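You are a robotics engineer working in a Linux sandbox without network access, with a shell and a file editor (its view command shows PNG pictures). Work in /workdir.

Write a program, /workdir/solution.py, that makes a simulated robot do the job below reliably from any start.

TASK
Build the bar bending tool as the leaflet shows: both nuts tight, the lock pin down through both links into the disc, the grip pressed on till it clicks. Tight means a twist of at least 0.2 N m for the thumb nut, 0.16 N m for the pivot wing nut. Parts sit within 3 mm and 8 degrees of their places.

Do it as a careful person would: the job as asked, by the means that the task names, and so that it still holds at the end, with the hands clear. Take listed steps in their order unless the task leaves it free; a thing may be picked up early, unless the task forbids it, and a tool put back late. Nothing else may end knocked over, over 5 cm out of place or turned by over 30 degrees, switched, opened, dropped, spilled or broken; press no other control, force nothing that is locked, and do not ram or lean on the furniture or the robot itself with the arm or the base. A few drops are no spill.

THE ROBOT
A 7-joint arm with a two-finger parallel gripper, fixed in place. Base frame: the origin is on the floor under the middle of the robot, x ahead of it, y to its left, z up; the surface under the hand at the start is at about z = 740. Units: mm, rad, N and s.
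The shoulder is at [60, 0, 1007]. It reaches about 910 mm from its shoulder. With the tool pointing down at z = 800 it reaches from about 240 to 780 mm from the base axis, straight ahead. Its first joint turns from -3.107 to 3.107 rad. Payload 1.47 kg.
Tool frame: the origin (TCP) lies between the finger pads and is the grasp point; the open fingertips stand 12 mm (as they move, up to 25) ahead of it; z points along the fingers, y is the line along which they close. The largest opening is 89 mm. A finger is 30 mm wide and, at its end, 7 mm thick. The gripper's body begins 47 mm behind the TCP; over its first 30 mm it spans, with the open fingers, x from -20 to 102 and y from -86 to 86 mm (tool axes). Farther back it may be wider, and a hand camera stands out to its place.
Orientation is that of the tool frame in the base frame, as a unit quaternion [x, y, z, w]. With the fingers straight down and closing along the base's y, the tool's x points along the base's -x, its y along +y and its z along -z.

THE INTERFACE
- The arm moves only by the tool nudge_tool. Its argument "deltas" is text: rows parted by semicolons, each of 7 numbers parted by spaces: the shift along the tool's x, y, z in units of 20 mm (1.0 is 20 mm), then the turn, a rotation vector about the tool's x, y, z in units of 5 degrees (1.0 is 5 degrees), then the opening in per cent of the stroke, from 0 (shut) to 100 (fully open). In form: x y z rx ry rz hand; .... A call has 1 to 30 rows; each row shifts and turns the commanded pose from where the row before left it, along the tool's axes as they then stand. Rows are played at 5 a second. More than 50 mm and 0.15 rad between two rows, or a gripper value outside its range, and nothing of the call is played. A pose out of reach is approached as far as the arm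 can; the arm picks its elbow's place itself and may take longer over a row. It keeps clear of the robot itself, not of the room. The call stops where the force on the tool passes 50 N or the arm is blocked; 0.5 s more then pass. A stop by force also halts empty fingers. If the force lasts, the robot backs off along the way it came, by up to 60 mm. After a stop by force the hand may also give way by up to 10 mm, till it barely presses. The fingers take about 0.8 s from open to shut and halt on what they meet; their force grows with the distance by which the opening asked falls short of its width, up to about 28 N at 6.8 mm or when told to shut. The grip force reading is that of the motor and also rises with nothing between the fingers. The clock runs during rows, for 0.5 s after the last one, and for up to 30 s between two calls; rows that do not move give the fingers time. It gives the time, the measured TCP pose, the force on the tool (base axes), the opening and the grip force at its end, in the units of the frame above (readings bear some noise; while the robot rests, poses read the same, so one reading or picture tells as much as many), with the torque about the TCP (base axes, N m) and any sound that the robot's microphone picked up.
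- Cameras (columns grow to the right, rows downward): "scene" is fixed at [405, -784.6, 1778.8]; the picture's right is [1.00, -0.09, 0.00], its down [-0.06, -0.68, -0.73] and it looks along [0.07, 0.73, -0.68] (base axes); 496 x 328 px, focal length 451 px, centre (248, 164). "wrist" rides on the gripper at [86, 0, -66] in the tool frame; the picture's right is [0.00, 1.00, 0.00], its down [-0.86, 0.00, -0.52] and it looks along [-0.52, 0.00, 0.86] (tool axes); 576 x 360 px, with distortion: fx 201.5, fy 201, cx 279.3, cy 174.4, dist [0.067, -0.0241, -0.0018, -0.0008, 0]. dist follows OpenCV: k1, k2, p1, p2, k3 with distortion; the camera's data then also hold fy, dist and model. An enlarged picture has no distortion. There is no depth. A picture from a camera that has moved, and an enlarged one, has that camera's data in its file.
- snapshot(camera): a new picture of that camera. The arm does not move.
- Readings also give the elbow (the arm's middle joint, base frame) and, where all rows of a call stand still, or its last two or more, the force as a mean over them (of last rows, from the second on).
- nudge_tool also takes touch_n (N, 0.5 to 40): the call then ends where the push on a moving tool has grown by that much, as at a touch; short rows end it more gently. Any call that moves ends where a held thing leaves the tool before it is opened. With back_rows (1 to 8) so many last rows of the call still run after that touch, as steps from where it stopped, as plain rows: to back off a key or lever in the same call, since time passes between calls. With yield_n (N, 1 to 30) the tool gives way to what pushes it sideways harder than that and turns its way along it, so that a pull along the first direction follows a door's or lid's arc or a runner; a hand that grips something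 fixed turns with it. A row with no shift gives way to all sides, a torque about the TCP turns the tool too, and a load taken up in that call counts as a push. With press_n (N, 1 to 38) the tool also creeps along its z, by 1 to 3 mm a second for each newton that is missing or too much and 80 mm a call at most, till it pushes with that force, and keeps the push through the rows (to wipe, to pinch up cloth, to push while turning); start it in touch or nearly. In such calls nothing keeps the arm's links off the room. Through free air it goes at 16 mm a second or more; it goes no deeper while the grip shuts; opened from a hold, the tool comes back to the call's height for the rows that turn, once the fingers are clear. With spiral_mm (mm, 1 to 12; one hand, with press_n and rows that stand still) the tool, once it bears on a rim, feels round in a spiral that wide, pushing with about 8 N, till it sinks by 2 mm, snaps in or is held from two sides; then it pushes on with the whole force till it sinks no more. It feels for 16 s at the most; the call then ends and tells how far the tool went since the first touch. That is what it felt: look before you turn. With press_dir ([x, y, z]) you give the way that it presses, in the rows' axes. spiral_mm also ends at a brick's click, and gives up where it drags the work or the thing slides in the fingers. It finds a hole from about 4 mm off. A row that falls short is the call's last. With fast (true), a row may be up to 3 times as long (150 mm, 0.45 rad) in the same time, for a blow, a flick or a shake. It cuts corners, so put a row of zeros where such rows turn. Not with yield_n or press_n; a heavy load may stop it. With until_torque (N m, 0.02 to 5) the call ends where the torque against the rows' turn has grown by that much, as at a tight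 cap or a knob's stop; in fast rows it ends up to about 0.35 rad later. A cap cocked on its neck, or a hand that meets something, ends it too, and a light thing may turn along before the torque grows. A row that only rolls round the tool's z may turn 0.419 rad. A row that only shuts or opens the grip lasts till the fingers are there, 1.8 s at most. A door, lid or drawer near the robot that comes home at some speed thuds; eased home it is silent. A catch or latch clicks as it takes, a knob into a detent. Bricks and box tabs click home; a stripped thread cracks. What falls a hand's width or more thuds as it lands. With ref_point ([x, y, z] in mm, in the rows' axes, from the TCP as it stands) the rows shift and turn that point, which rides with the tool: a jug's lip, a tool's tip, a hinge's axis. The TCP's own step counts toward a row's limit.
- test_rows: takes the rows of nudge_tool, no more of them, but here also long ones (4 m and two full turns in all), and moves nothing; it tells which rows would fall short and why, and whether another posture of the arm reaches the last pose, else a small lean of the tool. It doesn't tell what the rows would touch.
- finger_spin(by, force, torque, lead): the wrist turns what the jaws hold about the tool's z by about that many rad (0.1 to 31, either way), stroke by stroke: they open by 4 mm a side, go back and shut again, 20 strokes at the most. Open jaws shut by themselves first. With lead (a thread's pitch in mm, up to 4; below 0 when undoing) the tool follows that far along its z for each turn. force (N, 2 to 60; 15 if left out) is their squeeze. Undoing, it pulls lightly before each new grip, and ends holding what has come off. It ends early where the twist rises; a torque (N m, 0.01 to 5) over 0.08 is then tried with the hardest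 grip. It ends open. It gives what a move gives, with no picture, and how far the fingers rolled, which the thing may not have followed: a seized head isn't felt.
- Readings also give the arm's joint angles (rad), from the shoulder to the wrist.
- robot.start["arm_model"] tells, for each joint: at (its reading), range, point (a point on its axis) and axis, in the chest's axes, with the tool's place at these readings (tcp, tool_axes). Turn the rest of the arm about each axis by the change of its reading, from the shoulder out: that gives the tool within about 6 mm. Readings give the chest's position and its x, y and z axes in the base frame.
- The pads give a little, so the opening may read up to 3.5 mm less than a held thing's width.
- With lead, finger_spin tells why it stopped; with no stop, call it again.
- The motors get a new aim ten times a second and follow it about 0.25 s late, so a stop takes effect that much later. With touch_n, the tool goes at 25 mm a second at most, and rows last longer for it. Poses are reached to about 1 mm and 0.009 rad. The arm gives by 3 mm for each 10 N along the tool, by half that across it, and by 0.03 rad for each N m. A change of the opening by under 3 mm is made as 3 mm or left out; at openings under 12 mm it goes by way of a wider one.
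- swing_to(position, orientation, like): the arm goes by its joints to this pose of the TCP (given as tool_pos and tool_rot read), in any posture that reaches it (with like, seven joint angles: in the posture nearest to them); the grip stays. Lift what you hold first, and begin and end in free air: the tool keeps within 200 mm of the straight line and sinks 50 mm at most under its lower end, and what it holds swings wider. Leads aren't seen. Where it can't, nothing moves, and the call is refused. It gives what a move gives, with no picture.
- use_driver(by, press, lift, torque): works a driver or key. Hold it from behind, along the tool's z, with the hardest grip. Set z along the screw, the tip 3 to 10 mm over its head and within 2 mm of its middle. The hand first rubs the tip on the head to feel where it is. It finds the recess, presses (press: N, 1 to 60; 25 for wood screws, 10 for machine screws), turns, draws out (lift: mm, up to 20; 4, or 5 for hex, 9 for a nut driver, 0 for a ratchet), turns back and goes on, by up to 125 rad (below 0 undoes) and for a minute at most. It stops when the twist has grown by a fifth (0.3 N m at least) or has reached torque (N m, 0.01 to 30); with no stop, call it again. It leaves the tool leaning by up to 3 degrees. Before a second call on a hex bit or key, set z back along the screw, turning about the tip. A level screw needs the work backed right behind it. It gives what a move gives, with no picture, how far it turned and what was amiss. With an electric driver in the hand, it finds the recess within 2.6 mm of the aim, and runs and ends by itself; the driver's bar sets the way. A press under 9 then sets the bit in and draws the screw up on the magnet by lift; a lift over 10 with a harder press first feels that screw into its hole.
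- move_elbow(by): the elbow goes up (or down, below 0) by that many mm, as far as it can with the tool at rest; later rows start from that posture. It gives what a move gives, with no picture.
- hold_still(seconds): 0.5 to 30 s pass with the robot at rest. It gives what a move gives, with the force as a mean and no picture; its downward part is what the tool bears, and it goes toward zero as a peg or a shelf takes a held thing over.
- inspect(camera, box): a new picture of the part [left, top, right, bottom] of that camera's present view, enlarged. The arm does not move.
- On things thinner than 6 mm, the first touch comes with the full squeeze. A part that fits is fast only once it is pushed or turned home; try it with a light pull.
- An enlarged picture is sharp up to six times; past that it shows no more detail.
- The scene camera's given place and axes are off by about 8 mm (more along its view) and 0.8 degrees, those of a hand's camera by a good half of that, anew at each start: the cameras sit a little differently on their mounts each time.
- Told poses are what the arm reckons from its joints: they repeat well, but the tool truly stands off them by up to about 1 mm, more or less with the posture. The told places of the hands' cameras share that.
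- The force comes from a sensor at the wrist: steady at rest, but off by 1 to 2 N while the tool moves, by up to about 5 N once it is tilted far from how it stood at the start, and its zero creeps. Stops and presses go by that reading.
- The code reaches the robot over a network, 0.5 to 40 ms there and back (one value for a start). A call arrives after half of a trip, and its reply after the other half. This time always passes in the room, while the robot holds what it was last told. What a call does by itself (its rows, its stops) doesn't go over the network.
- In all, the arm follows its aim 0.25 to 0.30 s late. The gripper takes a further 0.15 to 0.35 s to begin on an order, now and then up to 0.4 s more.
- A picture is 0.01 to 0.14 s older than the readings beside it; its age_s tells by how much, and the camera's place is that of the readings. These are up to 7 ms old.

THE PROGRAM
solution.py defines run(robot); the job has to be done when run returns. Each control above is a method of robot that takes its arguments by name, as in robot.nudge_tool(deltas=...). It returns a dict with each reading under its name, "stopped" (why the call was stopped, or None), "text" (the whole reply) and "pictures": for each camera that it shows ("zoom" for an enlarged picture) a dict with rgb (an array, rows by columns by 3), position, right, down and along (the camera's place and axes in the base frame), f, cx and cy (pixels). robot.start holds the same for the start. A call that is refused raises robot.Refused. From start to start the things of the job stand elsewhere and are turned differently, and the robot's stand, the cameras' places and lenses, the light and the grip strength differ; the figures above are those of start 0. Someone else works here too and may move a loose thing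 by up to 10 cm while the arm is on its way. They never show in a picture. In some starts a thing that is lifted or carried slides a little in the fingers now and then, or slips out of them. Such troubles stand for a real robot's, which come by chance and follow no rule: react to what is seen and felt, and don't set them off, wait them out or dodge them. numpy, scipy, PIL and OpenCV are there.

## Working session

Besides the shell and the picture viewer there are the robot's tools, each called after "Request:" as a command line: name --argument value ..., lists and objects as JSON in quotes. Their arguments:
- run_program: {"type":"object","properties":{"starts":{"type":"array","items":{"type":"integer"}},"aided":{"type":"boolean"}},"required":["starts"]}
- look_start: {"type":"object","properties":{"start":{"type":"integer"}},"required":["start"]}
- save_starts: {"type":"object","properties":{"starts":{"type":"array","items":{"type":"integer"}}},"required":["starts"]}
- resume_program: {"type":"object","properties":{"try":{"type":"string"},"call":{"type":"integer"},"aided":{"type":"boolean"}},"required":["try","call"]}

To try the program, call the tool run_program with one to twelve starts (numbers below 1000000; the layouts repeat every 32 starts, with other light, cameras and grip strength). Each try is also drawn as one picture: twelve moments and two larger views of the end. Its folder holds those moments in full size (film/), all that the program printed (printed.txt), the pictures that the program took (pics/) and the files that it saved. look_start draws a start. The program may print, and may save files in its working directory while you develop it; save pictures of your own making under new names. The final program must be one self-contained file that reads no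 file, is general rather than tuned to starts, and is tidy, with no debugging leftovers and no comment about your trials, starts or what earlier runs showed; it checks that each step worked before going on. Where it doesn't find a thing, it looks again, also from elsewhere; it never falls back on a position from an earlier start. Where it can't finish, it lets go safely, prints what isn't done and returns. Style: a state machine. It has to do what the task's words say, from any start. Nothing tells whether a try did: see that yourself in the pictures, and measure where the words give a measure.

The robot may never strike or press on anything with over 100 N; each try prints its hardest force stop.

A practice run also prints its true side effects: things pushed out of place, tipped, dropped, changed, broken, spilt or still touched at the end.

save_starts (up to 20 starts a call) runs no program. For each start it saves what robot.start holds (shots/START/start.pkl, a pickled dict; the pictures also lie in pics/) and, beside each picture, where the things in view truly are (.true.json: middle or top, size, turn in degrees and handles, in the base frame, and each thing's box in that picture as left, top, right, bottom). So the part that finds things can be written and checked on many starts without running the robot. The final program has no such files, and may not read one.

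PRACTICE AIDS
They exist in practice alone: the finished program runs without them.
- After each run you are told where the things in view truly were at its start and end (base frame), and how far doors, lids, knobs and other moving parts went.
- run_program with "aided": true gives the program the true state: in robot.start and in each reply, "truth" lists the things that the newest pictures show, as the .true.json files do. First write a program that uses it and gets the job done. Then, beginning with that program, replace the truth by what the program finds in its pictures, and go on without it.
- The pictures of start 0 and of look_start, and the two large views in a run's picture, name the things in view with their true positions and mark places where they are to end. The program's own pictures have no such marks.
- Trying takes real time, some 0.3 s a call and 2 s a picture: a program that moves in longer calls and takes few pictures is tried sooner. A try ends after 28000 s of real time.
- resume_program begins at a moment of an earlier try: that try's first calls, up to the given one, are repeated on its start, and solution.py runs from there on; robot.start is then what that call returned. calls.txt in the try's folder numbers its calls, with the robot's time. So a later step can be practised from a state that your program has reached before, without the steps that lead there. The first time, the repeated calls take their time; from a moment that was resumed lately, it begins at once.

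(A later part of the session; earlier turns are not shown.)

```bash
cd /workdir && cat src/p8_job.py
```

```text
# ---------------------------------------------------------------- the job

SETBACKS_PER_STEP, DETOURS_PER_STEP, PECKS = 11, 10, 12


class State(Enum):
    SET_UP = auto()
    CHOOSE = auto()
    SEARCH = auto()
    DRAG = auto()
    TAKE = auto()
    PUT_ASIDE = auto()
    ALIGN = auto()
    INSERT = auto()
    THREAD = auto()
    TIGHTEN = auto()
    PRESS = auto()
    STRAIGHTEN = auto()
    CHECK = auto()
    RECOVER = auto()
    REVIEW = auto()
    FINISH = auto()
    END = auto()


class Job:
    """One method for each state; it does that state's work and gives the next state."""

    def __init__(self, robot):
        self.robot = robot
        self.arm = Arm(robot)
        self.bench = Bench(self.arm)
        self.part = self.plan = self.held = self.twin = self.last_seen = None
        self.ready = False
        self.most_done = self.setbacks = self.detours = self.vain_tries = 0

    def run(self, state=State.SET_UP):
        while state is not State.END:
            dbg('==', state.name, *([STEPS.index(self.step), self.step.kind.name] if self.bench.to_do else [20]), hook=(self, state))
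            try:
                state = getattr(self, state.name.lower())()
            except (Setback, self.robot.Refused) as trouble:
                dbg('!!', state.name, trouble)
                self.setbacks += 1
                if state is State.FINISH:
                    state = State.END
                else:
                    state = State.RECOVER if self.setbacks <= SETBACKS_PER_STEP else State.FINISH

    # ------------------------------------------------------------ states

    def set_up(self):
        arm, bench = self.arm, self.bench
        arm.opening = 0
        arm.move(raised(arm.aim, max(TABLE_Z + 310 - arm.aim[2, 3], 0)))
        near = find_pattern(View(self.robot.start["pictures"]["scene"]), (400, 0), 700, TABLE_Z + 16, base_pattern)[0][:3, 3]
        aside = 50 * level(2.4 * self.setbacks) * (self.setbacks > 0)
        bench.find_fixtures(near, aside)
        bench.find_base(near)
        bench.calibrate()
        bench.find_fixtures(near, aside)
        self.ready = True
        list(bench.survey())
        return State.CHOOSE

    def choose(self):
        """Picks a part for the next step, makes sure of it and plans how to move it."""
        if not self.bench.to_do:
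            return State.FINISH
        bench, step = self.bench, self.step
        seat, centred = bench.seat(step), step.torque > 0
        parts = bench.parts_of(step.kind)
        if not parts:
            return State.SEARCH

        def promise(part):
            plan = plan_transfer(part, [seat], bench.room(part), centred)
            in_the_way = Room([bench.base]).gap(part) < 3
            return 60 * min(part.score, 0.6) - (plan.cost if plan else 15) + 30 * in_the_way * (self.setbacks < 3)

        part = max(parts, key=promise) if parts[1:] else parts[0]
        self.last_seen = part.middle
        part = bench.examine(part)
        if not part or part.name != step.kind.name:
            raise Setback(f"a second look does not show the {step.kind.name}")
        self.vain_tries = (self.vain_tries + 1) % 4 if self.part and norm(part.middle - self.part.middle) < 4 else 0
        self.part, room = part, bench.room(part)
        at_a_dead_end = self.vain_tries > 1 or self.setbacks >= 4 * (self.detours + 1)
        self.plan = None if at_a_dead_end else plan_transfer(part, [seat], room, centred)
        self.twin = self.plan and inverse(seat) @ self.plan.goal
        if not self.plan:
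            self.detours += 1
            if self.detours > DETOURS_PER_STEP:
                raise Setback(f"the {part.name} cannot be grasped as its seat needs")
            self.plan = None if self.vain_tries > 2 else plan_detour(part, seat, room, bench.free_spots(part), centred)
        dbg('plan', self.twin is not None, *([self.plan.cost, self.plan.grasp[:3, 3], self.plan.grasp[:3, 2]] if self.plan else []))
        return State.TAKE if self.plan else State.DRAG

    def search(self):
        """Looks where the part last was, then at doubtful things, then over the whole bench."""
        bench, kind = self.bench, self.step.kind
        slant = 0.35 * level(2.4 * self.setbacks) * (self.setbacks > 1)
        home = bench.rack if kind is STOP_PIN else bench.seated(self.step)
        for _ in bench.search_near(kind, home.middle if self.last_seen is None else self.last_seen, slant):
            if bench.surplus(kind) >= 0:
                break
        if not bench.parts_of(kind):
            bench.find_fixtures(bench.base.pose[:3, 3], 100 * slant)
            if not any(bench.parts_of(kind) for _ in bench.survey(slant)):
                raise Setback(f"no {kind.name} was found")
        return State.CHOOSE

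    def drag(self):
        """Draws a part to where it can be grasped."""
        arm, bench = self.arm, self.bench
        way = plan_drag(self.part, bench.room(self.part))
        if not way:
            raise Setback(f"the hand cannot get at the {self.part.name}")
        arm.travel(raised(way[0], HOVER), bench.room())
        self.look_before_taking(self.part)
        arm.lower(raised(way[0], -4), 4)
        pull = (way[1] - way[0])[:3, 3]
        arm.press(9, rows=int(norm(pull) / 4), way=pull)
        self.last_seen = self.part.middle + pull
        arm.rise(HOVER)
        return State.SEARCH

    def take(self):
        arm, bench, plan = self.arm, self.bench, self.plan
        arm.opening = plan.width + SPARE_TO_TAKE
        arm.travel(raised(plan.part.pose @ plan.grasp, HOVER), bench.room(self.part))
        part = self.look_before_taking(plan.part)
        tool = part.pose @ plan.grasp
        arm.lower(tool, 5)
        if arm.pose[2, 3] > tool[2, 3] + 2.5:
            raise Setback(f"the fingers met something beside the {part.name}")
        arm.set_opening(0)
        if not 0.8 * plan.width - 2.5 < arm.width < plan.width + 2:
            raise Setback(f"the fingers did not close on the {part.name}")
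        self.held = part.at(inverse(arm.pose) @ part.pose)
        if self.step.torque and part.pose[2, 2] > 0.9 and norm((part.pose - bench.seat(self.step))[:2, 3]) < 2:
            self.twin = turn(heading((inverse(bench.seat(self.step)) @ part.pose)[:, 0]) * Z)
            return State.THREAD
        arm.rise(HOVER)
        self.see_held()
        return State.PUT_ASIDE if self.twin is None else State.ALIGN

    def put_aside(self):
        arm, goal = self.arm, self.plan.goal
        arm.travel(raised(goal @ inverse(self.held.pose), HOVER), self.bench.room(), self.held)
        self.see_held(0)
        tool = goal @ inverse(self.held.pose)
        arm.lower(raised(tool, -LOOSE_RELEASE - 2), 4, [tool[2, 3]])
        self.last_seen = self.held.at(goal).middle
        self.let_go()
        return State.REVIEW if self.setbacks else State.SEARCH

    def align(self):
        """Brings the part just over its seat and measures both in the same pictures."""
        arm, bench, step, room = self.arm, self.bench, self.step, self.bench.room()
        arm.travel(raised(self.seated_tool, max(step.entries[0] + 14, HOVER)), room, self.held)
        arm.move(raised(self.seated_tool, step.entries[0] + 10), 10, rest=1)
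        view, middle = self.see_held(), self.held.at(bench.seat(step) @ self.twin).middle
        if not bench.refit([view, arm.look_at(middle, 70)], middle, [self.held.at(arm.pose @ self.held.pose)]):
            raise Setback("the base is not as it was")
        if not posture(self.seated_tool, 1)[0] or room.hand_gap(self.seated_tool, arm.width + 3) < -1:
            raise Setback(f"the {step.kind.name} has slid too far in the fingers")
        arm.move(raised(self.seated_tool, step.entries[0] + 3), 10)
        return State.THREAD if step.torque else State.INSERT

    def insert(self):
        """Lowers the part home; a part that has hold of the lever also swings it straight."""
        arm, bench, step = self.arm, self.bench, self.step
        self.feel_down(step.pause)
        if step.steers and abs(bench.lever) > 0.5 * DEG:
            tool, swings = raised(self.seated_tool, step.pause), np.linspace(0, -bench.lever, int(abs(bench.lever) / 0.01) + 2)
            arm.play([about(bench.base.pose[:3, 3], swing * Z) @ tool for swing in swings], touch_n=20)
            bench.lever = 0.0
        if step.kind is LOCK_PIN:
            self.feel_down(0)
        self.let_go()
        return State.PRESS if step.kind is GRIP else State.CHECK

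    def thread(self):
        """Sets the nut lightly on the start of its thread."""
        arm, step, tool = self.arm, self.step, self.seated_tool
        arm.move(raised(tool, 3), 0.4, touch_n=3)
        dbg('touch', (arm.pose - tool)[:3, 3])
        arm.press(4)
        if arm.pose[2, 3] - tool[2, 3] > step.entries[0] - 2:
            arm.press(6, spiral_mm=3)
        dbg('thread', (arm.pose - tool)[:3, 3])
        if arm.pose[2, 3] - tool[2, 3] > step.entries[0] - 1 or not self.holding:
            raise Setback(f"the {step.kind.name} did not find its stud")
        return State.TIGHTEN

    def tighten(self):
        """Runs the nut down stroke by stroke, and draws it up till the wrist feels the twist."""
        arm, step = self.arm, self.step
        height, self.held = arm.pose[2, 3] - self.seated_tool[2, 3], None
        centred = self.bench.seat(step) @ self.twin @ self.plan.grasp
        notch, clear = np.pi if step.kind.folds else 0.1, 2 * step.kind.shape.skeleton[:, 0].max() + 9
        arm.set_opening(clear)
        arm.move(raised(centred, height), 5)
        for _ in range(24):
            dbg('nut', arm.aim[2, 3] - centred[2, 3])
            idle = arm.torque[2]
            arm.set_opening(0)
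            if arm.roll(max(2.5 - arm.last_joint, 0), 0.25, until_torque=0.14) and self.draw_up(idle) > 1.2 * step.torque:
                self.let_go()
                arm.roll(np.clip(arm.last_joint, -2, 2) - arm.last_joint, 0.4)
                return State.CHECK
            arm.set_opening(clear)
            stroke = max((arm.last_joint + 2.6) // notch * notch, 0)
            arm.roll(-stroke, 0.4, sink=min(PITCH * stroke / (2 * np.pi), arm.aim[2, 3] - centred[2, 3] - 1.5))
        raise Setback(f"the {step.kind.name} does not get tight")

    def press(self):
        """Pushes the grip home from above with the shut fingers."""
        arm, bench = self.arm, self.bench
        grip, room = bench.seated(self.step), bench.room()
        top = apply(grip.pose, GRIP.height * Z)
        tools = np.array([tool_pose(top, twist, lean * np.cross(level(azimuth(top)), Z)) @ shift(-fingertip(0) * Z)
                          for twist, lean in product(np.arange(-150, 151, 30) * DEG, (0, 0.15, 0.3))])
        tool = tools[roomiest(tools, strain(tools, 0), room, 0, np.inf)[1] or 0]
        arm.opening = 0
        arm.travel(raised(tool, HOVER + 15), Room([*room.things, grip.at(raised(grip.pose, HOVER))]))
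        arm.lower(tool, 6)
        for force in (20, 30, 38, 38):
            if not arm.clicked:
                arm.press(force, rows=12)
                dbg('press', force, arm.clicked, (arm.pose - tool)[:3, 3])
        arm.rise(HOVER)
        if not arm.clicked:
            raise Setback("the grip did not click")
        return State.STRAIGHTEN

    def straighten(self):
        """Shuts the fingers on the grip where it belongs, which takes up the handle's play."""
        arm, bench = self.arm, self.bench
        bench.lever = bench.handle_play = 0.0
        grip, room = bench.seated(self.step), bench.room()
        width = GRIP.holds[0].width
        tools = np.array([grip.pose @ shift(GRIP.height * Z) @ turn(spin * Z) @ FLIP @ turn((skew, pitch, 0))
                          for spin, skew, pitch in product((0, np.pi), (0, -0.2, 0.2), (0, -0.3, 0.3))])
        best = roomiest(tools, strain(tools, width, 0.1), room, 2 * width, np.inf)[1]
        if best is not None:
            arm.opening = 2 * width
            arm.travel(raised(tools[best], HOVER), Room([*room.things, grip]))
            if not arm.lower(tools[best], 5):
                arm.set_opening(width - 4)
            self.let_go()
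        return State.CHECK

    def check(self):
        """Makes sure by pictures that the part sits in its place, and that the lever still has its other parts."""
        bench, step = self.bench, self.step
        self.last_seen = bench.seated(step).middle
        if not bench.sees_seated(step):
            bench.look_over_work()
            if not bench.confirm(step):
                raise Setback(f"the {step.kind.name} is not seen in its place")
        bench.done.append(step)
        self.last_seen, self.arm.clicked = None, False
        if len(bench.done) > self.most_done:
            self.most_done, self.setbacks, self.detours = len(bench.done), 0, 0
        if step.on_lever:
            bench.look_over_work()
        return State.CHOOSE

    def recover(self):
        """Gets the hand clear and takes the step up again; a part still held is put aside at every second setback."""
        arm, bench = self.arm, self.bench
        lift = np.clip(TABLE_Z + 190 - arm.aim[2, 3], 0, 75)
        if not self.holding or arm.rise(lift, 5, touch_n=20) or not self.holding:
            self.last_seen = np.r_[arm.pose[:2, 3], TABLE_Z] if self.held else self.last_seen
            self.let_go(lift)
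        if not self.ready:
            return State.SET_UP
        if not self.held:
            return State.REVIEW
        if self.twin is not None and self.setbacks % 2:
            return State.ALIGN
        self.plan.goal, self.twin = plan_set_down(self.held, arm.width, bench.room(), bench.free_spots()), None
        return State.PUT_ASIDE

    def review(self):
        """Looks the work over after a setback: the base or lever may have moved, or the part be on its pin after all."""
        bench = self.bench
        bench.look_over_work()
        if not bench.to_do:
            return State.FINISH
        step, part, seen = self.step, bench.seated(self.step), None
        if self.last_seen is not None and norm((self.last_seen - part.middle)[:2]) < 60:
            bench.look_from_aside(part, level(2.4 * self.setbacks), bench.assembly)
            seen = bench.find_on_seat(step, np.arange(0, step.entries[0], 3))
        if not seen:
            return State.SEARCH if bench.surplus(step.kind) < 0 else State.CHOOSE
        if step.kind is GRIP:
            return State.STRAIGHTEN if self.arm.clicked else State.PRESS
        if not step.torque and norm(seen.middle - part.middle) < 2.5:
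            return State.CHECK
        self.plan = plan_transfer(seen, [part.pose], bench.room(), step.torque > 0)
        if not self.plan:
            raise Setback(f"the hand cannot get at the {part.name}")
        self.part, self.twin = seen, inverse(part.pose) @ self.plan.goal
        return State.TAKE

    def finish(self):
        """Sets down whatever is held, tells what is missing and takes the hand away."""
        missing = [step.kind.name for step in self.bench.to_do]
        print(f"Not done: {', '.join(missing)}." if missing else "The bending tool is built.")
        if self.holding:
            self.arm.lower(raised(self.arm.aim, TABLE_Z - self.arm.aim[2, 3]), 5)
            self.let_go()
        self.arm.rise(np.clip(TABLE_Z + 220 - self.arm.aim[2, 3], 0, 120))
        return State.END

    # ------------------------------------------------------------ what the states share

    @property
    def step(self):
        return self.bench.to_do[0]

    @property
    def holding(self):
        return self.held is not None and self.arm.width > 3 and self.arm.squeeze > 3

    @property
    def seated_tool(self):
        """The tool's pose when the held part is in its seat."""
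        return self.bench.seat(self.step) @ self.twin @ inverse(self.held.pose)

    def look_before_taking(self, part):
        """The part's exact pose, from just over it; from now on it no longer counts as lying there."""
        others = self.bench.neighbours(self.part)
        self.bench.loose = [other for other in self.bench.loose if other is not self.part]
        seen, support = refine([self.arm.look_at(part.skeleton)], part, on_the_level(2, part), others)
        dbg('hover', support, seen.middle - part.middle)
        if support < 0.35:
            raise Setback(f"the {part.name} is not where it was")
        return seen

    def see_held(self, least=0.22):
        """Measures how the part now sits in the fingers; gives the picture."""
        arm = self.arm
        if not self.holding:
            raise Setback(f"the {self.held.name} slipped out of the fingers")
        part, pads = self.held.at(arm.pose @ self.held.pose), arm.pose @ shift(0, 0, fingertip(arm.width) - 10)
        if part.name == GRIP.name:
            part.shape = grip_shape(arm.width)
        view = arm.look_at(part.skeleton, 12)
        fewest = max(len(Trace(view, part, ()).points), 8)

        def fitted(aside, down, pitch):
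            start = part.at(raised(pads @ shift(aside * X) @ turn(pitch * Y) @ inverse(pads) @ part.pose, -down))
            return refine([view], start, (2, 1, 2, 0.01, 0.05, 0.01), axes=pads, fewest=fewest)

        seen, support = fitted(0, 0, 0)
        if support < 0.6:
            dbg('in hand first', support)
            slid = max((fitted(*slide) for slide in product((0, -4, 4), (0, 4, 8), (0, -0.12, 0.12))), key=lambda fit: fit[1])
            seen, support = slid if slid[1] > support + 0.08 else (seen, support)
        dbg('in hand', support, (seen.middle - part.middle) @ arm.pose[:3, :3], rotvec_of(inverse(arm.pose) @ seen.pose @ inverse(self.held.pose)) / DEG)
        if support < least:
            raise Setback(f"the {part.name} is not seen in the fingers")
        self.held = seen.at(inverse(arm.pose) @ seen.pose)
        return view

    def let_go(self, lift=HOVER + 15):
        self.held = None
        if self.arm.opening < self.arm.width - 1:
            self.arm.set_opening(max(self.arm.width, self.plan.width if self.plan else 0) + SPARE_TO_LET_GO)
        self.arm.rise(lift)

    def draw_up(self, idle):
        """Turns the nut on in small steps; gives the most twist, over the idle reading, that it bore three steps running."""
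        arm, twists = self.arm, [0.0] * 3
        while len(twists) < 30 and arm.last_joint < 2.7 and np.mean(twists[-3:]) < 1.35 * self.step.torque:
            arm.roll(0.02, 0.1)
            twists.append(arm.torque[2] - idle)
        dbg('tight', idle, np.array(twists[3:]))
        return np.convolve(twists, np.ones(3) / 3).max()

    def feel_down(self, height):
        """Lowers the held part to that height over its seat; one that binds when well on its way may slide the rest.

        Where it catches on a rim, it is lifted and tried a little aside; only then does the hand rub round for the hole."""
        arm, tool = self.arm, raised(self.seated_tool, height)
        entries = [tool[2, 3] - height + entry for entry in self.step.entries]
        for attempt in takewhile(lambda _: self.holding, range(PECKS + 3)):
            if attempt:
                arm.move(raised(arm.aim, 3))
            aside = 0.5 * np.sqrt(max(attempt - 1, 0)) * level(2.4 * attempt) * (attempt < PECKS)
            arm.lower(shift(aside) @ tool, 8, entries)
            dbg('insert', attempt, (arm.pose - tool)[:3, 3])
            if attempt >= PECKS and arm.pose[2, 3] > tool[2, 3] + 2:
                arm.press(12, spiral_mm=3 + attempt - PECKS)
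                dbg('spiral', (arm.pose - tool)[:3, 3])
            if arm.pose[2, 3] <= tool[2, 3] + 2 or attempt and arm.pose[2, 3] < entries[-1] - 12:
                return
        raise Setback(f"the {self.held.name} does not go home")


def run(robot):
    Job(robot).run()
```

```bash
cd /workdir && cat src/p5_arm.py src/p7_plan.py
```

```text
# ---------------------------------------------------------------- clearance and paths

class Setback(Exception):
    """A step did not go as meant."""


class Room:
    """What stands in the way of the hand and of what it holds."""

    def __init__(self, things):
        self.things = list(things)
        self.middles = np.reshape([thing.middle for thing in self.things], (-1, 3))
        self.radii = np.array([thing.shape.radius for thing in self.things])
        self.bodies = [Bodies([thing]) for thing in self.things]
        self.skeletons = [thing.skeleton for thing in self.things]
        self.tall = Bodies([thing for thing in self.things if thing.shape in (LEAFLET, WALL)])

    def gap(self, mover, enough=25.0):
        """The mover's distance from the nearest thing, counted up to 'enough'."""
        body, points, gap = Bodies([mover]), mover.skeleton, enough
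        for k in np.flatnonzero(body.distance(self.middles) < self.radii + enough):
            skeleton = self.skeletons[k]
            near = ((points > skeleton.min(0) - gap) & (points < skeleton.max(0) + gap)).all(1)
            if near.any() or skeleton[:, 2].max() > points[:, 2].min() - gap:
                gap = min(self.bodies[k].distance(points[near]).min(initial=gap), body.distance(skeleton).min())
            if gap < 0:
                break
        return gap

    def hand_gap(self, pose, width, enough=25.0):
        _, wrist, forearm = posture(pose)
        if self.tall.distance(wrist - np.outer((0, 80, 160, 240), forearm)).min() < 80:
            return -1.0
        hand = Thing("hand", hand_shape(round(width)), pose)
        points, on_body = hand.skeleton, hand.shape.skeleton[:, 2] < -45
        return min(self.gap(hand, enough), self.tall.distance(points).min() - 4, points[on_body, 2].min() - TABLE_Z - 4)

    def passable(self, poses, width, held=None, margin=10.0):
        return all(self.hand_gap(pose, width, margin) >= margin
                   and (held is None or self.gap(held.at(pose @ held.pose), margin) >= margin) for pose in poses)

    def sidestep(self, pose, width, held):
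        """The pose farthest from the tall things that a short, clear, level step reaches."""
        hand = Thing("hand", hand_shape(round(width)), pose)
        steps = [shift(length * level(angle * DEG)) @ pose for length, angle in product((80, 40), range(0, 360, 20))]
        steps.sort(key=lambda step: -self.tall.distance(hand.at(step).skeleton).min())
        return next((step for step in steps if posture(step, 1)[0] and self.passable(glide(pose, step, 8), width, held, 1.0)), pose)

    def overpass(self, start, end, width, held):
        """The corners of a way up, across as low and straight as is clear, and down; None if there is none."""
        def waypoint(pose, rise, pull):
            twist, tilt = twist_and_tilt(pose)
            spare = np.clip(norm((pose[:3, 3] - SHOULDER)[:2]) - 430, -pull, pull)
            rise = max(min(start[2, 3], end[2, 3]) + rise - pose[2, 3], 0)
            point = pose[:3, 3] + rise * Z - spare * level(azimuth(pose[:3, 3]))
            return [raised(pose, rise)] + [tool_pose(point, np.clip(twist, -2.1, 2.1), tilt * (1 - pull / 300))] * (pull > 0)

        detours = sorted(product((0, 20, 40, 70, 110, 180, 280), (0, 120, 300), (0, 120, 300)), key=lambda d: 3 * d[0] + d[1] + d[2])
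        for margin, (rise, pull_start, pull_end) in product((10.0, 1.5), detours):
            corners = waypoint(start, rise, pull_start) + waypoint(end, rise, pull_end)[::-1]
            across = np.array([pose for a, b in zip(corners, corners[1:]) for pose in glide(a, b, 10 + margin)])
            within_reach = posture(across, 1)[0][3:].all() and not (rise and overstretched(corners[0]))
            if within_reach and self.passable([*across[::-4], corners[0], *across], width, held, margin):
                return [start, *corners, end]
        return None

    def route(self, start, end, width, held=None):
        """Tool poses from start to end; where they are cramped, the way begins or ends with a step aside."""
        for aside in product((False, True), repeat=2):
            first, last = (self.sidestep(pose, width, held) if step else pose for pose, step in zip((start, end), aside))
            corners = self.overpass(first, last, width, held)
            if corners:
                corners = [start, *corners, end]
                return [pose for a, b in zip(corners, corners[1:]) if not np.allclose(a, b) for pose in (*glide(a, b), b)]
        raise Setback("there is no clear way for the hand")


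def glide(start, end, stride=32.0):
    """Poses along a straight line, the wrist turning the way that its range allows."""
    (twist0, tilt0), (twist1, tilt1) = twist_and_tilt(start), twist_and_tilt(end)
    way, spin = end[:3, 3] - start[:3, 3], twist1 - twist0 + wrap(azimuth(end[:3, 3]) - azimuth(start[:3, 3]))
    count = int(max(norm(way) / stride, (abs(spin) + norm(tilt1 - tilt0)) / 0.13)) + 1
    upright = turn((twist0 + azimuth(start[:3, 3])) * Z) @ FLIP
    return [shift(start[:3, 3] + share * way) @ turn(tilt0 + share * (tilt1 - tilt0)) @ turn(share * spin * Z) @ upright
            for share in np.arange(1, count + 1) / count]


def line(start, end, stride, swing=0.1):
    """Poses along a straight line, turning the short way."""
    way, rotvec = end[:3, 3] - start[:3, 3], rotvec_of(inverse(start) @ end)
    count = int(max(norm(way) / stride, norm(rotvec) / swing)) + 1
    return [shift(share * way) @ start @ turn(share * rotvec) for share in np.arange(1, count + 1) / count]


# ---------------------------------------------------------------- the arm and its camera

class Arm:
    """Keeps track of the commanded pose, as the robot takes only steps from it."""

    def __init__(self, robot):
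        self.robot = robot
        self.lens = robot.start["pictures"]["wrist"]
        self.correction, self.clicked = np.eye(4), False
        self.note(robot.start)
        self.aim, self.opening = self.pose, self.width

    def note(self, reply):
        self.reply = reply
        self.pose = shift(reply["tool_pos"]) @ turn(Rotation.from_quat(reply["tool_rot"]).as_rotvec())
        self.force, self.torque = np.array(reply["contact_force"]), np.array(reply["ft_torque"])
        self.width, self.squeeze, self.last_joint = reply["width"], reply["finger_force"], reply["joint angles"][6]
        self.give = self.pose[:3, :3] @ (self.force @ self.pose[:3, :3] * (0.15, 0.15, 0.3))
        self.clicked |= any(sound in str(reply.get("heard")) for sound in ("click", "snap"))

    def play(self, poses, **options):
        """Runs through the poses; gives the reason if the robot stopped on the way."""
        for first in range(0, len(poses), 30):
            path, rows = [self.aim, *poses[first:first + 30]], []
            for last, pose in zip(path, path[1:]):
                step = inverse(last) @ pose
                row = *step[:3, 3] / 20, *rotvec_of(step) / (5 * DEG), np.clip(100 * self.opening / FULL_OPENING, 0, 100)
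                rows.append(" ".join(f"{number:.5f}" for number in row))
            self.note(self.robot.nudge_tool(deltas="; ".join(rows), **options))
            self.aim = path[-1]
            stopped = self.reply["stopped"] or "out of reach" * ("out of reach" in self.reply["text"])
            if stopped:
                passed = [pose for a, b in zip(path, path[1:]) for pose in line(a, b, 0.3, 0.005)]
                self.aim = min(passed, key=lambda pose: norm(((pose - self.pose) * (50, 50, 50, 1)).ravel()))
            self.reckon()
            if stopped:
                return stopped.split(";")[0]
        return None

    def reckon(self):
        """Draws the aim toward the measured pose: a little within the arm's play, and wholly beyond it."""
        slip, skew = (self.pose - self.aim)[:3, 3] - self.give, rotvec_of(inverse(self.aim) @ self.pose)
        self.aim = shift(slip * np.where(abs(slip) > 1.7, 1, 0.2)) @ self.aim @ turn(skew * np.where(abs(skew) > 0.02, 1, 0.2))

    def move(self, pose, stride=20.0, rest=0, **options):
        return self.play(line(self.aim, pose, stride) + [pose] * rest, **options)

    def roll(self, angle, swing, sink=0.0, **options):
        shares = np.linspace(0, 1, int(abs(angle) / swing) + 2)[1:]
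        return self.play([self.aim @ shift(share * sink * Z) @ turn(share * angle * Z) for share in shares], **options)

    def press(self, force, rows=4, way=np.zeros(3), **options):
        """Pushes straight down with that force, at rest or going along a level way."""
        self.play([shift(way * (k + 1) / rows) @ self.aim for k in range(rows)], press_n=force, press_dir=list(-self.aim[2, :3]), **options)
        self.aim = shift(-self.give) @ self.pose

    def lower(self, pose, touch, slow_at=()):
        """Sinks to the pose or to a touch of that force; slowly at the end and round the given heights."""
        height, poses = self.aim[2, 3] - pose[2, 3], []
        while height > 0:
            careful = height < 6 or any(-3 < pose[2, 3] + height - z < 6 for z in slow_at)
            height = max(height - (1.2 if careful else 3.5), 0)
            poses.append(raised(pose, height))
        return self.play(poses, touch_n=touch)

    def wait(self, rows=2):
        self.play([self.aim] * rows)

    def set_opening(self, width):
        self.opening = width
        self.wait(1)

    def rise(self, height, stride=10, **options):
        """Goes straight up, as far as the arm reaches; gives the reason if something holds the hand back."""
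        while height > 10 and overstretched(raised(self.aim, height)):
            height -= 5
        self.move(raised(self.aim, height), stride, rest=1, **options)
        return self.reply["stopped"]

    def keep_elbow_up(self):
        if abs(np.sin(self.reply["joint angles"][1]) * np.sin(self.reply["joint angles"][2])) > 0.35:
            self.note(self.robot.move_elbow(by=150))
            self.aim = self.pose

    def travel(self, pose, room, held=None):
        self.keep_elbow_up()
        stopped = self.play(room.route(self.aim, pose, max(self.width, self.opening), held) + [pose])
        self.keep_elbow_up()
        if not stopped and norm(self.pose[:3, 3] - pose[:3, 3]) > 3:
            stopped = self.move(pose, 5, rest=1)
        if stopped or norm(self.pose[:3, 3] - pose[:3, 3]) > 8:
            raise Setback(f"the hand did not get to its place ({stopped or 'out of reach'})")

    def picture(self, box=None):
        rows, columns = self.lens["rgb"].shape[:2]
        reply = self.robot.inspect(camera="wrist", box=box or [0, 0, columns, rows])
        fingers = Thing("fingers", hand_shape(round(self.width), False), self.pose)
        return View(reply["pictures"]["zoom"], self.correction, [fingers])

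    def look_at(self, points, margin=8.0):
        """A picture enlarged on the points, with that many mm round them."""
        local = apply(inverse(self.pose @ CAMERA_MOUNT @ self.correction), np.reshape(points, (-1, 3)))
        flat = np.concatenate([local[:, :2] - margin, local[:, :2] + margin]) / np.tile(np.maximum(local[:, 2:], 20), (2, 1))
        square = np.minimum((flat ** 2).sum(1, keepdims=True), 2)
        bent = flat * (1 + self.lens["dist"][0] * square + self.lens["dist"][1] * square ** 2)
        full = np.array(self.lens["rgb"].shape[1::-1])
        pixels = np.clip(bent * self.lens["f"] + (self.lens["cx"], self.lens["cy"]), 0, full)
        size = full * max((np.ptp(pixels, axis=0) / full).max(), 1 / 6)
        corner = np.clip((pixels.min(0) + pixels.max(0) - size) / 2, 0, full - size)
        return self.picture([int(number) for number in (*corner, *corner + size)])

    def go_and_see(self, point, room, distance, slant=np.zeros(3)):
        """Brings the camera over the point, as nearly along Z + slant as reach and room allow; False if they do not."""
        outward, options, self.opening = level(azimuth(point)), [], 0
        twist_now = twist_and_tilt(self.aim)[0]
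        for twist, lean, sight in product(np.arange(-120, 121, 30) * DEG, (0, 0.25, 0.5), (0.1, 0.25, 0.45)):
            pose = tool_pose(point, twist, lean * np.cross(outward, Z))
            back = pose[:3, :3] @ (np.sin(sight), 0, -np.cos(sight))
            pose[:3, 3] += distance * back - pose[:3, :3] @ CAMERA_MOUNT[:3, 3]
            options.append((norm(back - unit(Z + slant)) + 0.08 * abs(twist - twist_now) + 1.2 * abs(sight - max(0.25, min(norm(slant), 0.45))), pose))
        for _, pose in sorted(options, key=lambda option: option[0]):
            if pose[2, 3] > TABLE_Z + 110 and posture(pose)[0] and room.hand_gap(pose, self.opening) >= 20:
                self.travel(pose, room)
                return True
        return False


# ---------------------------------------------------------------- choosing a grasp

HOVER, LOOSE_RELEASE = 45.0, 7.0
SPARE_TO_TAKE, SPARE_TO_LET_GO = 10.0, 6.0


@dataclass
class Plan:
    """The part as it lies and as it is to be put down, and the tool's pose in the part's frame."""
    part: Thing
    goal: np.ndarray
    grasp: np.ndarray
    width: float
    cost: float


def alike_poses(kind, pose):
    spins = [UPRIGHT] if kind.folds else [turn(angle * DEG * Z) for angle in range(0, 360, 15)]
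    return np.array([pose @ twin @ spin for twin in kind.twins for spin in spins])


def resting_poses(kind, rest, spot):
    folds = 1 if abs(rest[2, 2]) < 0.99 else kind.folds or 12
    return [shift(spot) @ turn(angle * DEG * Z) @ rest for angle in range(0, 360 // folds, 30)]


@lru_cache(maxsize=None)
def grasps(kind, centred):
    """Tool poses in the part's frame, each with its width and cost; 'centred' keeps those along the part's axis."""
    found = []
    for hold, pitch, aside in product(kind.holds, range(0, 360, 15), (0, -6, 6, -11, 11)):
        if centred and (pitch or aside or hold.cost):
            continue
        fingers = apply(turn(pitch * DEG * hold.across), X if hold.across[2] else -Z)
        middle = frame(hold.points.mean(0), hold.across, fingers) @ shift(aside, 0, 0)
        x, _, z = apply(inverse(middle), hold.points).T
        extent = np.ptp(hold.points[:, 1 if hold.across[2] else 2])
        for tip in np.arange(-extent / 2, max(extent, 14), np.clip(min(extent, hold.width) / 8, 0.75, 2.5)):
            touching = (abs(x) < 14) & (z < tip - 1.5) & (z > tip - 36)
            if touching.mean() > hold.share and np.ptp(hold.points[touching, 1 if hold.across[2] else 2]) >= np.clip(0.3 * extent, 3, 0.4 * hold.width):
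                cost = hold.cost + (x[touching].mean() / 10) ** 2 + abs(aside) / 20 + 4 * max(0.8 - touching.mean(), 0)
                cost += 0.02 * abs(tip - z.max() - 3)
                found.append((middle @ shift(0, 0, tip - fingertip(hold.width)), hold.width, cost))
    return found


def strain(tools, width, skew=0.0):
    """How awkward tool poses are; infinite where the arm cannot take them or hover over them.

    The jaws stay level, but for 'skew' rad."""
    tilt = np.arccos(np.clip(-tools[:, 2, 2], -1, 1))
    outward = (tools[:, :3, 0] * unit((tools[:, :3, 3] - SHOULDER) * (1, 1, 0))).sum(1)
    lowest = tools[:, 2, 3] + fingertip(width) * tools[:, 2, 2] - abs(tools[:, 2, :2]) @ (15, width / 2 + 12)
    usable = (tilt < 62 * DEG) & (abs(tools[:, 2, 1]) < 0.11 + skew) & (lowest > TABLE_Z + 0.5)
    if usable.any():
        usable[usable] = posture(np.array([tools[usable], raised(tools[usable], HOVER + 15)]))[0].all(0)
    grazing = np.maximum(tools[:, 2, :3] @ CAMERA_MOUNT[:3, 2] + 0.6, 0)
    return np.where(usable, 4 * tilt + 3 * abs(tools[:, 2, 1]) + 0.25 * (1 - outward) ** 2 + 2 * grazing, np.inf)


def roomiest(tools, strains, room, width, limit):
    """The cost and index of the best tool pose, counting its clearance as well."""
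    best = limit, None
    for k in np.argsort(strains):
        if strains[k] >= best[0]:
            break
        gap = room.hand_gap(raised(tools[k], 4), width, 10)
        cost = strains[k] + 10 / max(gap, 0.1) - 1
        if gap > 1.5 and cost < best[0] and room.passable([tools[k]], width, margin=0.3) and room.passable([raised(tools[k], HOVER)], width, margin=2):
            best = cost, k
    return best


def plan_transfer(part, goals, room, centred=False, limit=14.0):
    """The easiest way to take the part and put it down in one of the goal poses, or None."""
    kind, options, plan = KINDS[part.name], [], None
    starts, ends = alike_poses(kind, part.pose), np.concatenate([alike_poses(kind, goal) for goal in goals])
    skew = np.arccos(min(max((starts[:, 2, :3] @ rest[2, :3]).max() for rest in (*kind.rests, UPRIGHT, ON_SIDE)), 1))
    for grasp, width, cost in grasps(kind, centred):
        taking = strain(starts @ grasp, width, skew)
        if taking.min() < np.inf:
            putting = strain(ends @ grasp, width)
            options.append((cost + taking.min() + putting.min(), cost, grasp, width, taking, putting))
    itself = Room([part.at(UPRIGHT)])
    for least, cost, grasp, width, taking, putting in sorted(options, key=lambda option: option[0]):
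        if least >= limit - 0.3:
            break
        if itself.gap(Thing("hand", hand_shape(round(width + SPARE_TO_TAKE)), grasp), 4) < 3:
            continue
        first, start = roomiest(starts @ grasp, taking, room, width + SPARE_TO_TAKE, limit - cost - putting.min())
        if start is not None:
            second, end = roomiest(ends @ grasp, putting, room, width + SPARE_TO_LET_GO, limit - cost - first)
            if end is not None:
                limit = cost + first + second
                plan = Plan(part.at(starts[start]), ends[end], grasp, width, limit)
    return plan


def plan_detour(part, seat, room, spots, centred):
    """A transfer to a free spot from where the part can be taken to its seat; failing that, the one that rights it most."""
    kind = KINDS[part.name]
    if not plan_transfer(part, [pose for rest in kind.rests for pose in resting_poses(kind, rest, spots[0])[::3]], room, limit=16):
        return None
    for rest, spot in product(kind.rests, spots):
        stages = resting_poses(kind, rest, spot)
        if plan_transfer(part, stages, room):
            onward = [plan_transfer(part.at(stage), [seat], room, centred) for stage in stages]
            costs = np.array([plan.cost if plan else np.inf for plan in onward])
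            stages = [stage for stage, cost in zip(stages, costs) if cost < costs.min() + 1]
            plan = stages and plan_transfer(part, stages, room)
            if plan:
                return plan
    pivots = np.unique([X, -X, -Y, *(hold.across for hold in kind.holds)], axis=0)
    for rest, tips in product(sorted(kind.rests, key=lambda rest: -rest[2, 2]), ([0 * X], pivots)):
        plan = plan_transfer(part, [raised(stage @ about(kind.shape.middle, 0.52 * tip), LOOSE_RELEASE) for spot in spots
                                    for stage in resting_poses(kind, rest, spot) for tip in tips], room)
        if plan:
            return plan
    return None


def plan_set_down(held, width, room, spots):
    """The pose in which a part, held as it is, is most easily put down; its usual way up if that can be done."""
    kind = KINDS[held.name]
    for rest in kind.rests:
        goals = np.concatenate([alike_poses(kind, pose) for spot in spots[:2] for pose in resting_poses(kind, rest, spot)])
        tools = goals @ inverse(held.pose)
        best = roomiest(tools, strain(raised(tools, 10), width, 0.1), room, width + SPARE_TO_LET_GO, np.inf)[1]
        if best is not None:
            return goals[best]
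    raise Setback(f"there is no place to put the {held.name} down")


def remoteness(point):
    """How far a point lies outside the band in which the arm works at ease."""
    return max(abs(norm((point - SHOULDER)[:2]) - 500) - 150, 0)


def fingertip_poses(part, room):
    """Yields tool poses in which the shut fingers rest on the part, each with its cost; the easiest first."""
    hand, itself, holds = Thing("hand", hand_shape(0), UPRIGHT), Room([part]), KINDS[part.name].holds
    spots = [(hold.cost, apply(part.pose, hold.points.mean(0))) for hold in holds if hold.width == holds[0].width]
    spot = min(spots, key=lambda option: 10 * option[0] + remoteness(option[1]))[1]
    outward = level(azimuth(spot))
    stances = [(5 * lean + 15 * abs(aside) - 12 * abs(np.sin(twist)), tool_pose(spot, twist, lean * np.cross(outward, Z) + aside * outward))
               for lean, aside, twist in product((0, 0.3, 0.5, 0.6, 0.65, 0.7, 0.75), (0, -0.25, 0.25, -0.5, 0.5), np.arange(-4, 5) * 30 * DEG)]
    for cost, over in sorted(stances, key=lambda stance: stance[0] + 10 * ~posture(stance[1])[0]):
        points = hand.at(over).skeleton
        over = shift(spot - points[points[:, 2] < points[:, 2].min() + 1].mean(0)) @ over
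        while itself.gap(hand.at(over)) < 0:
            over = raised(over, 1)
        poses = np.array([over, raised(over, HOVER)])
        if posture(shift(-4 * outward) @ poses, 0.9)[0].all() and room.passable(poses, 0, margin=2):
            yield cost, over


def plan_drag(part, room):
    """Tool poses between which the shut fingers, pressed on a part that cannot be grasped, draw it clear; or None."""
    lifted, options = part.at(raised(part.pose, 3)), []
    tightest, rolling = min(room.gap(lifted), 3) - 1, np.cross(part.pose[:3, 2], Z) * (KINDS[part.name].folds == 0)
    for (cost, over), angle in product(islice(fingertip_poses(part, room), 12), range(0, 360, 20)):
        way = level(azimuth(part.middle) + angle * DEG)
        starts = [(behind, shift(-behind * way) @ over) for behind in (5, 2, -1, -4)]
        starts = [(behind, start) for behind, start in starts if posture(np.array([start, raised(start, HOVER)]), 0.9)[0].all()]
        for behind, start in islice((option for option in starts if room.passable([option[1], raised(option[1], HOVER)], 0, margin=2)), 1):
            free = list(takewhile(lambda pull: room.gap(lifted.at(pull @ lifted.pose), 3) > tightest and room.hand_gap(pull @ start, 0, 3) > 2,
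                                  (shift(length * way) for length in range(0, 81, 8))))
            if len(free) > 2:
                end = lifted.at(free[-1] @ lifted.pose)
                worth = room.gap(end) + len(free) - remoteness(end.middle) / 2 - 30 * abs(way @ rolling)
                options.append((worth + behind - cost, start, free[-1] @ start))
    return max(options, key=lambda option: option[0])[1:] if options else None
```

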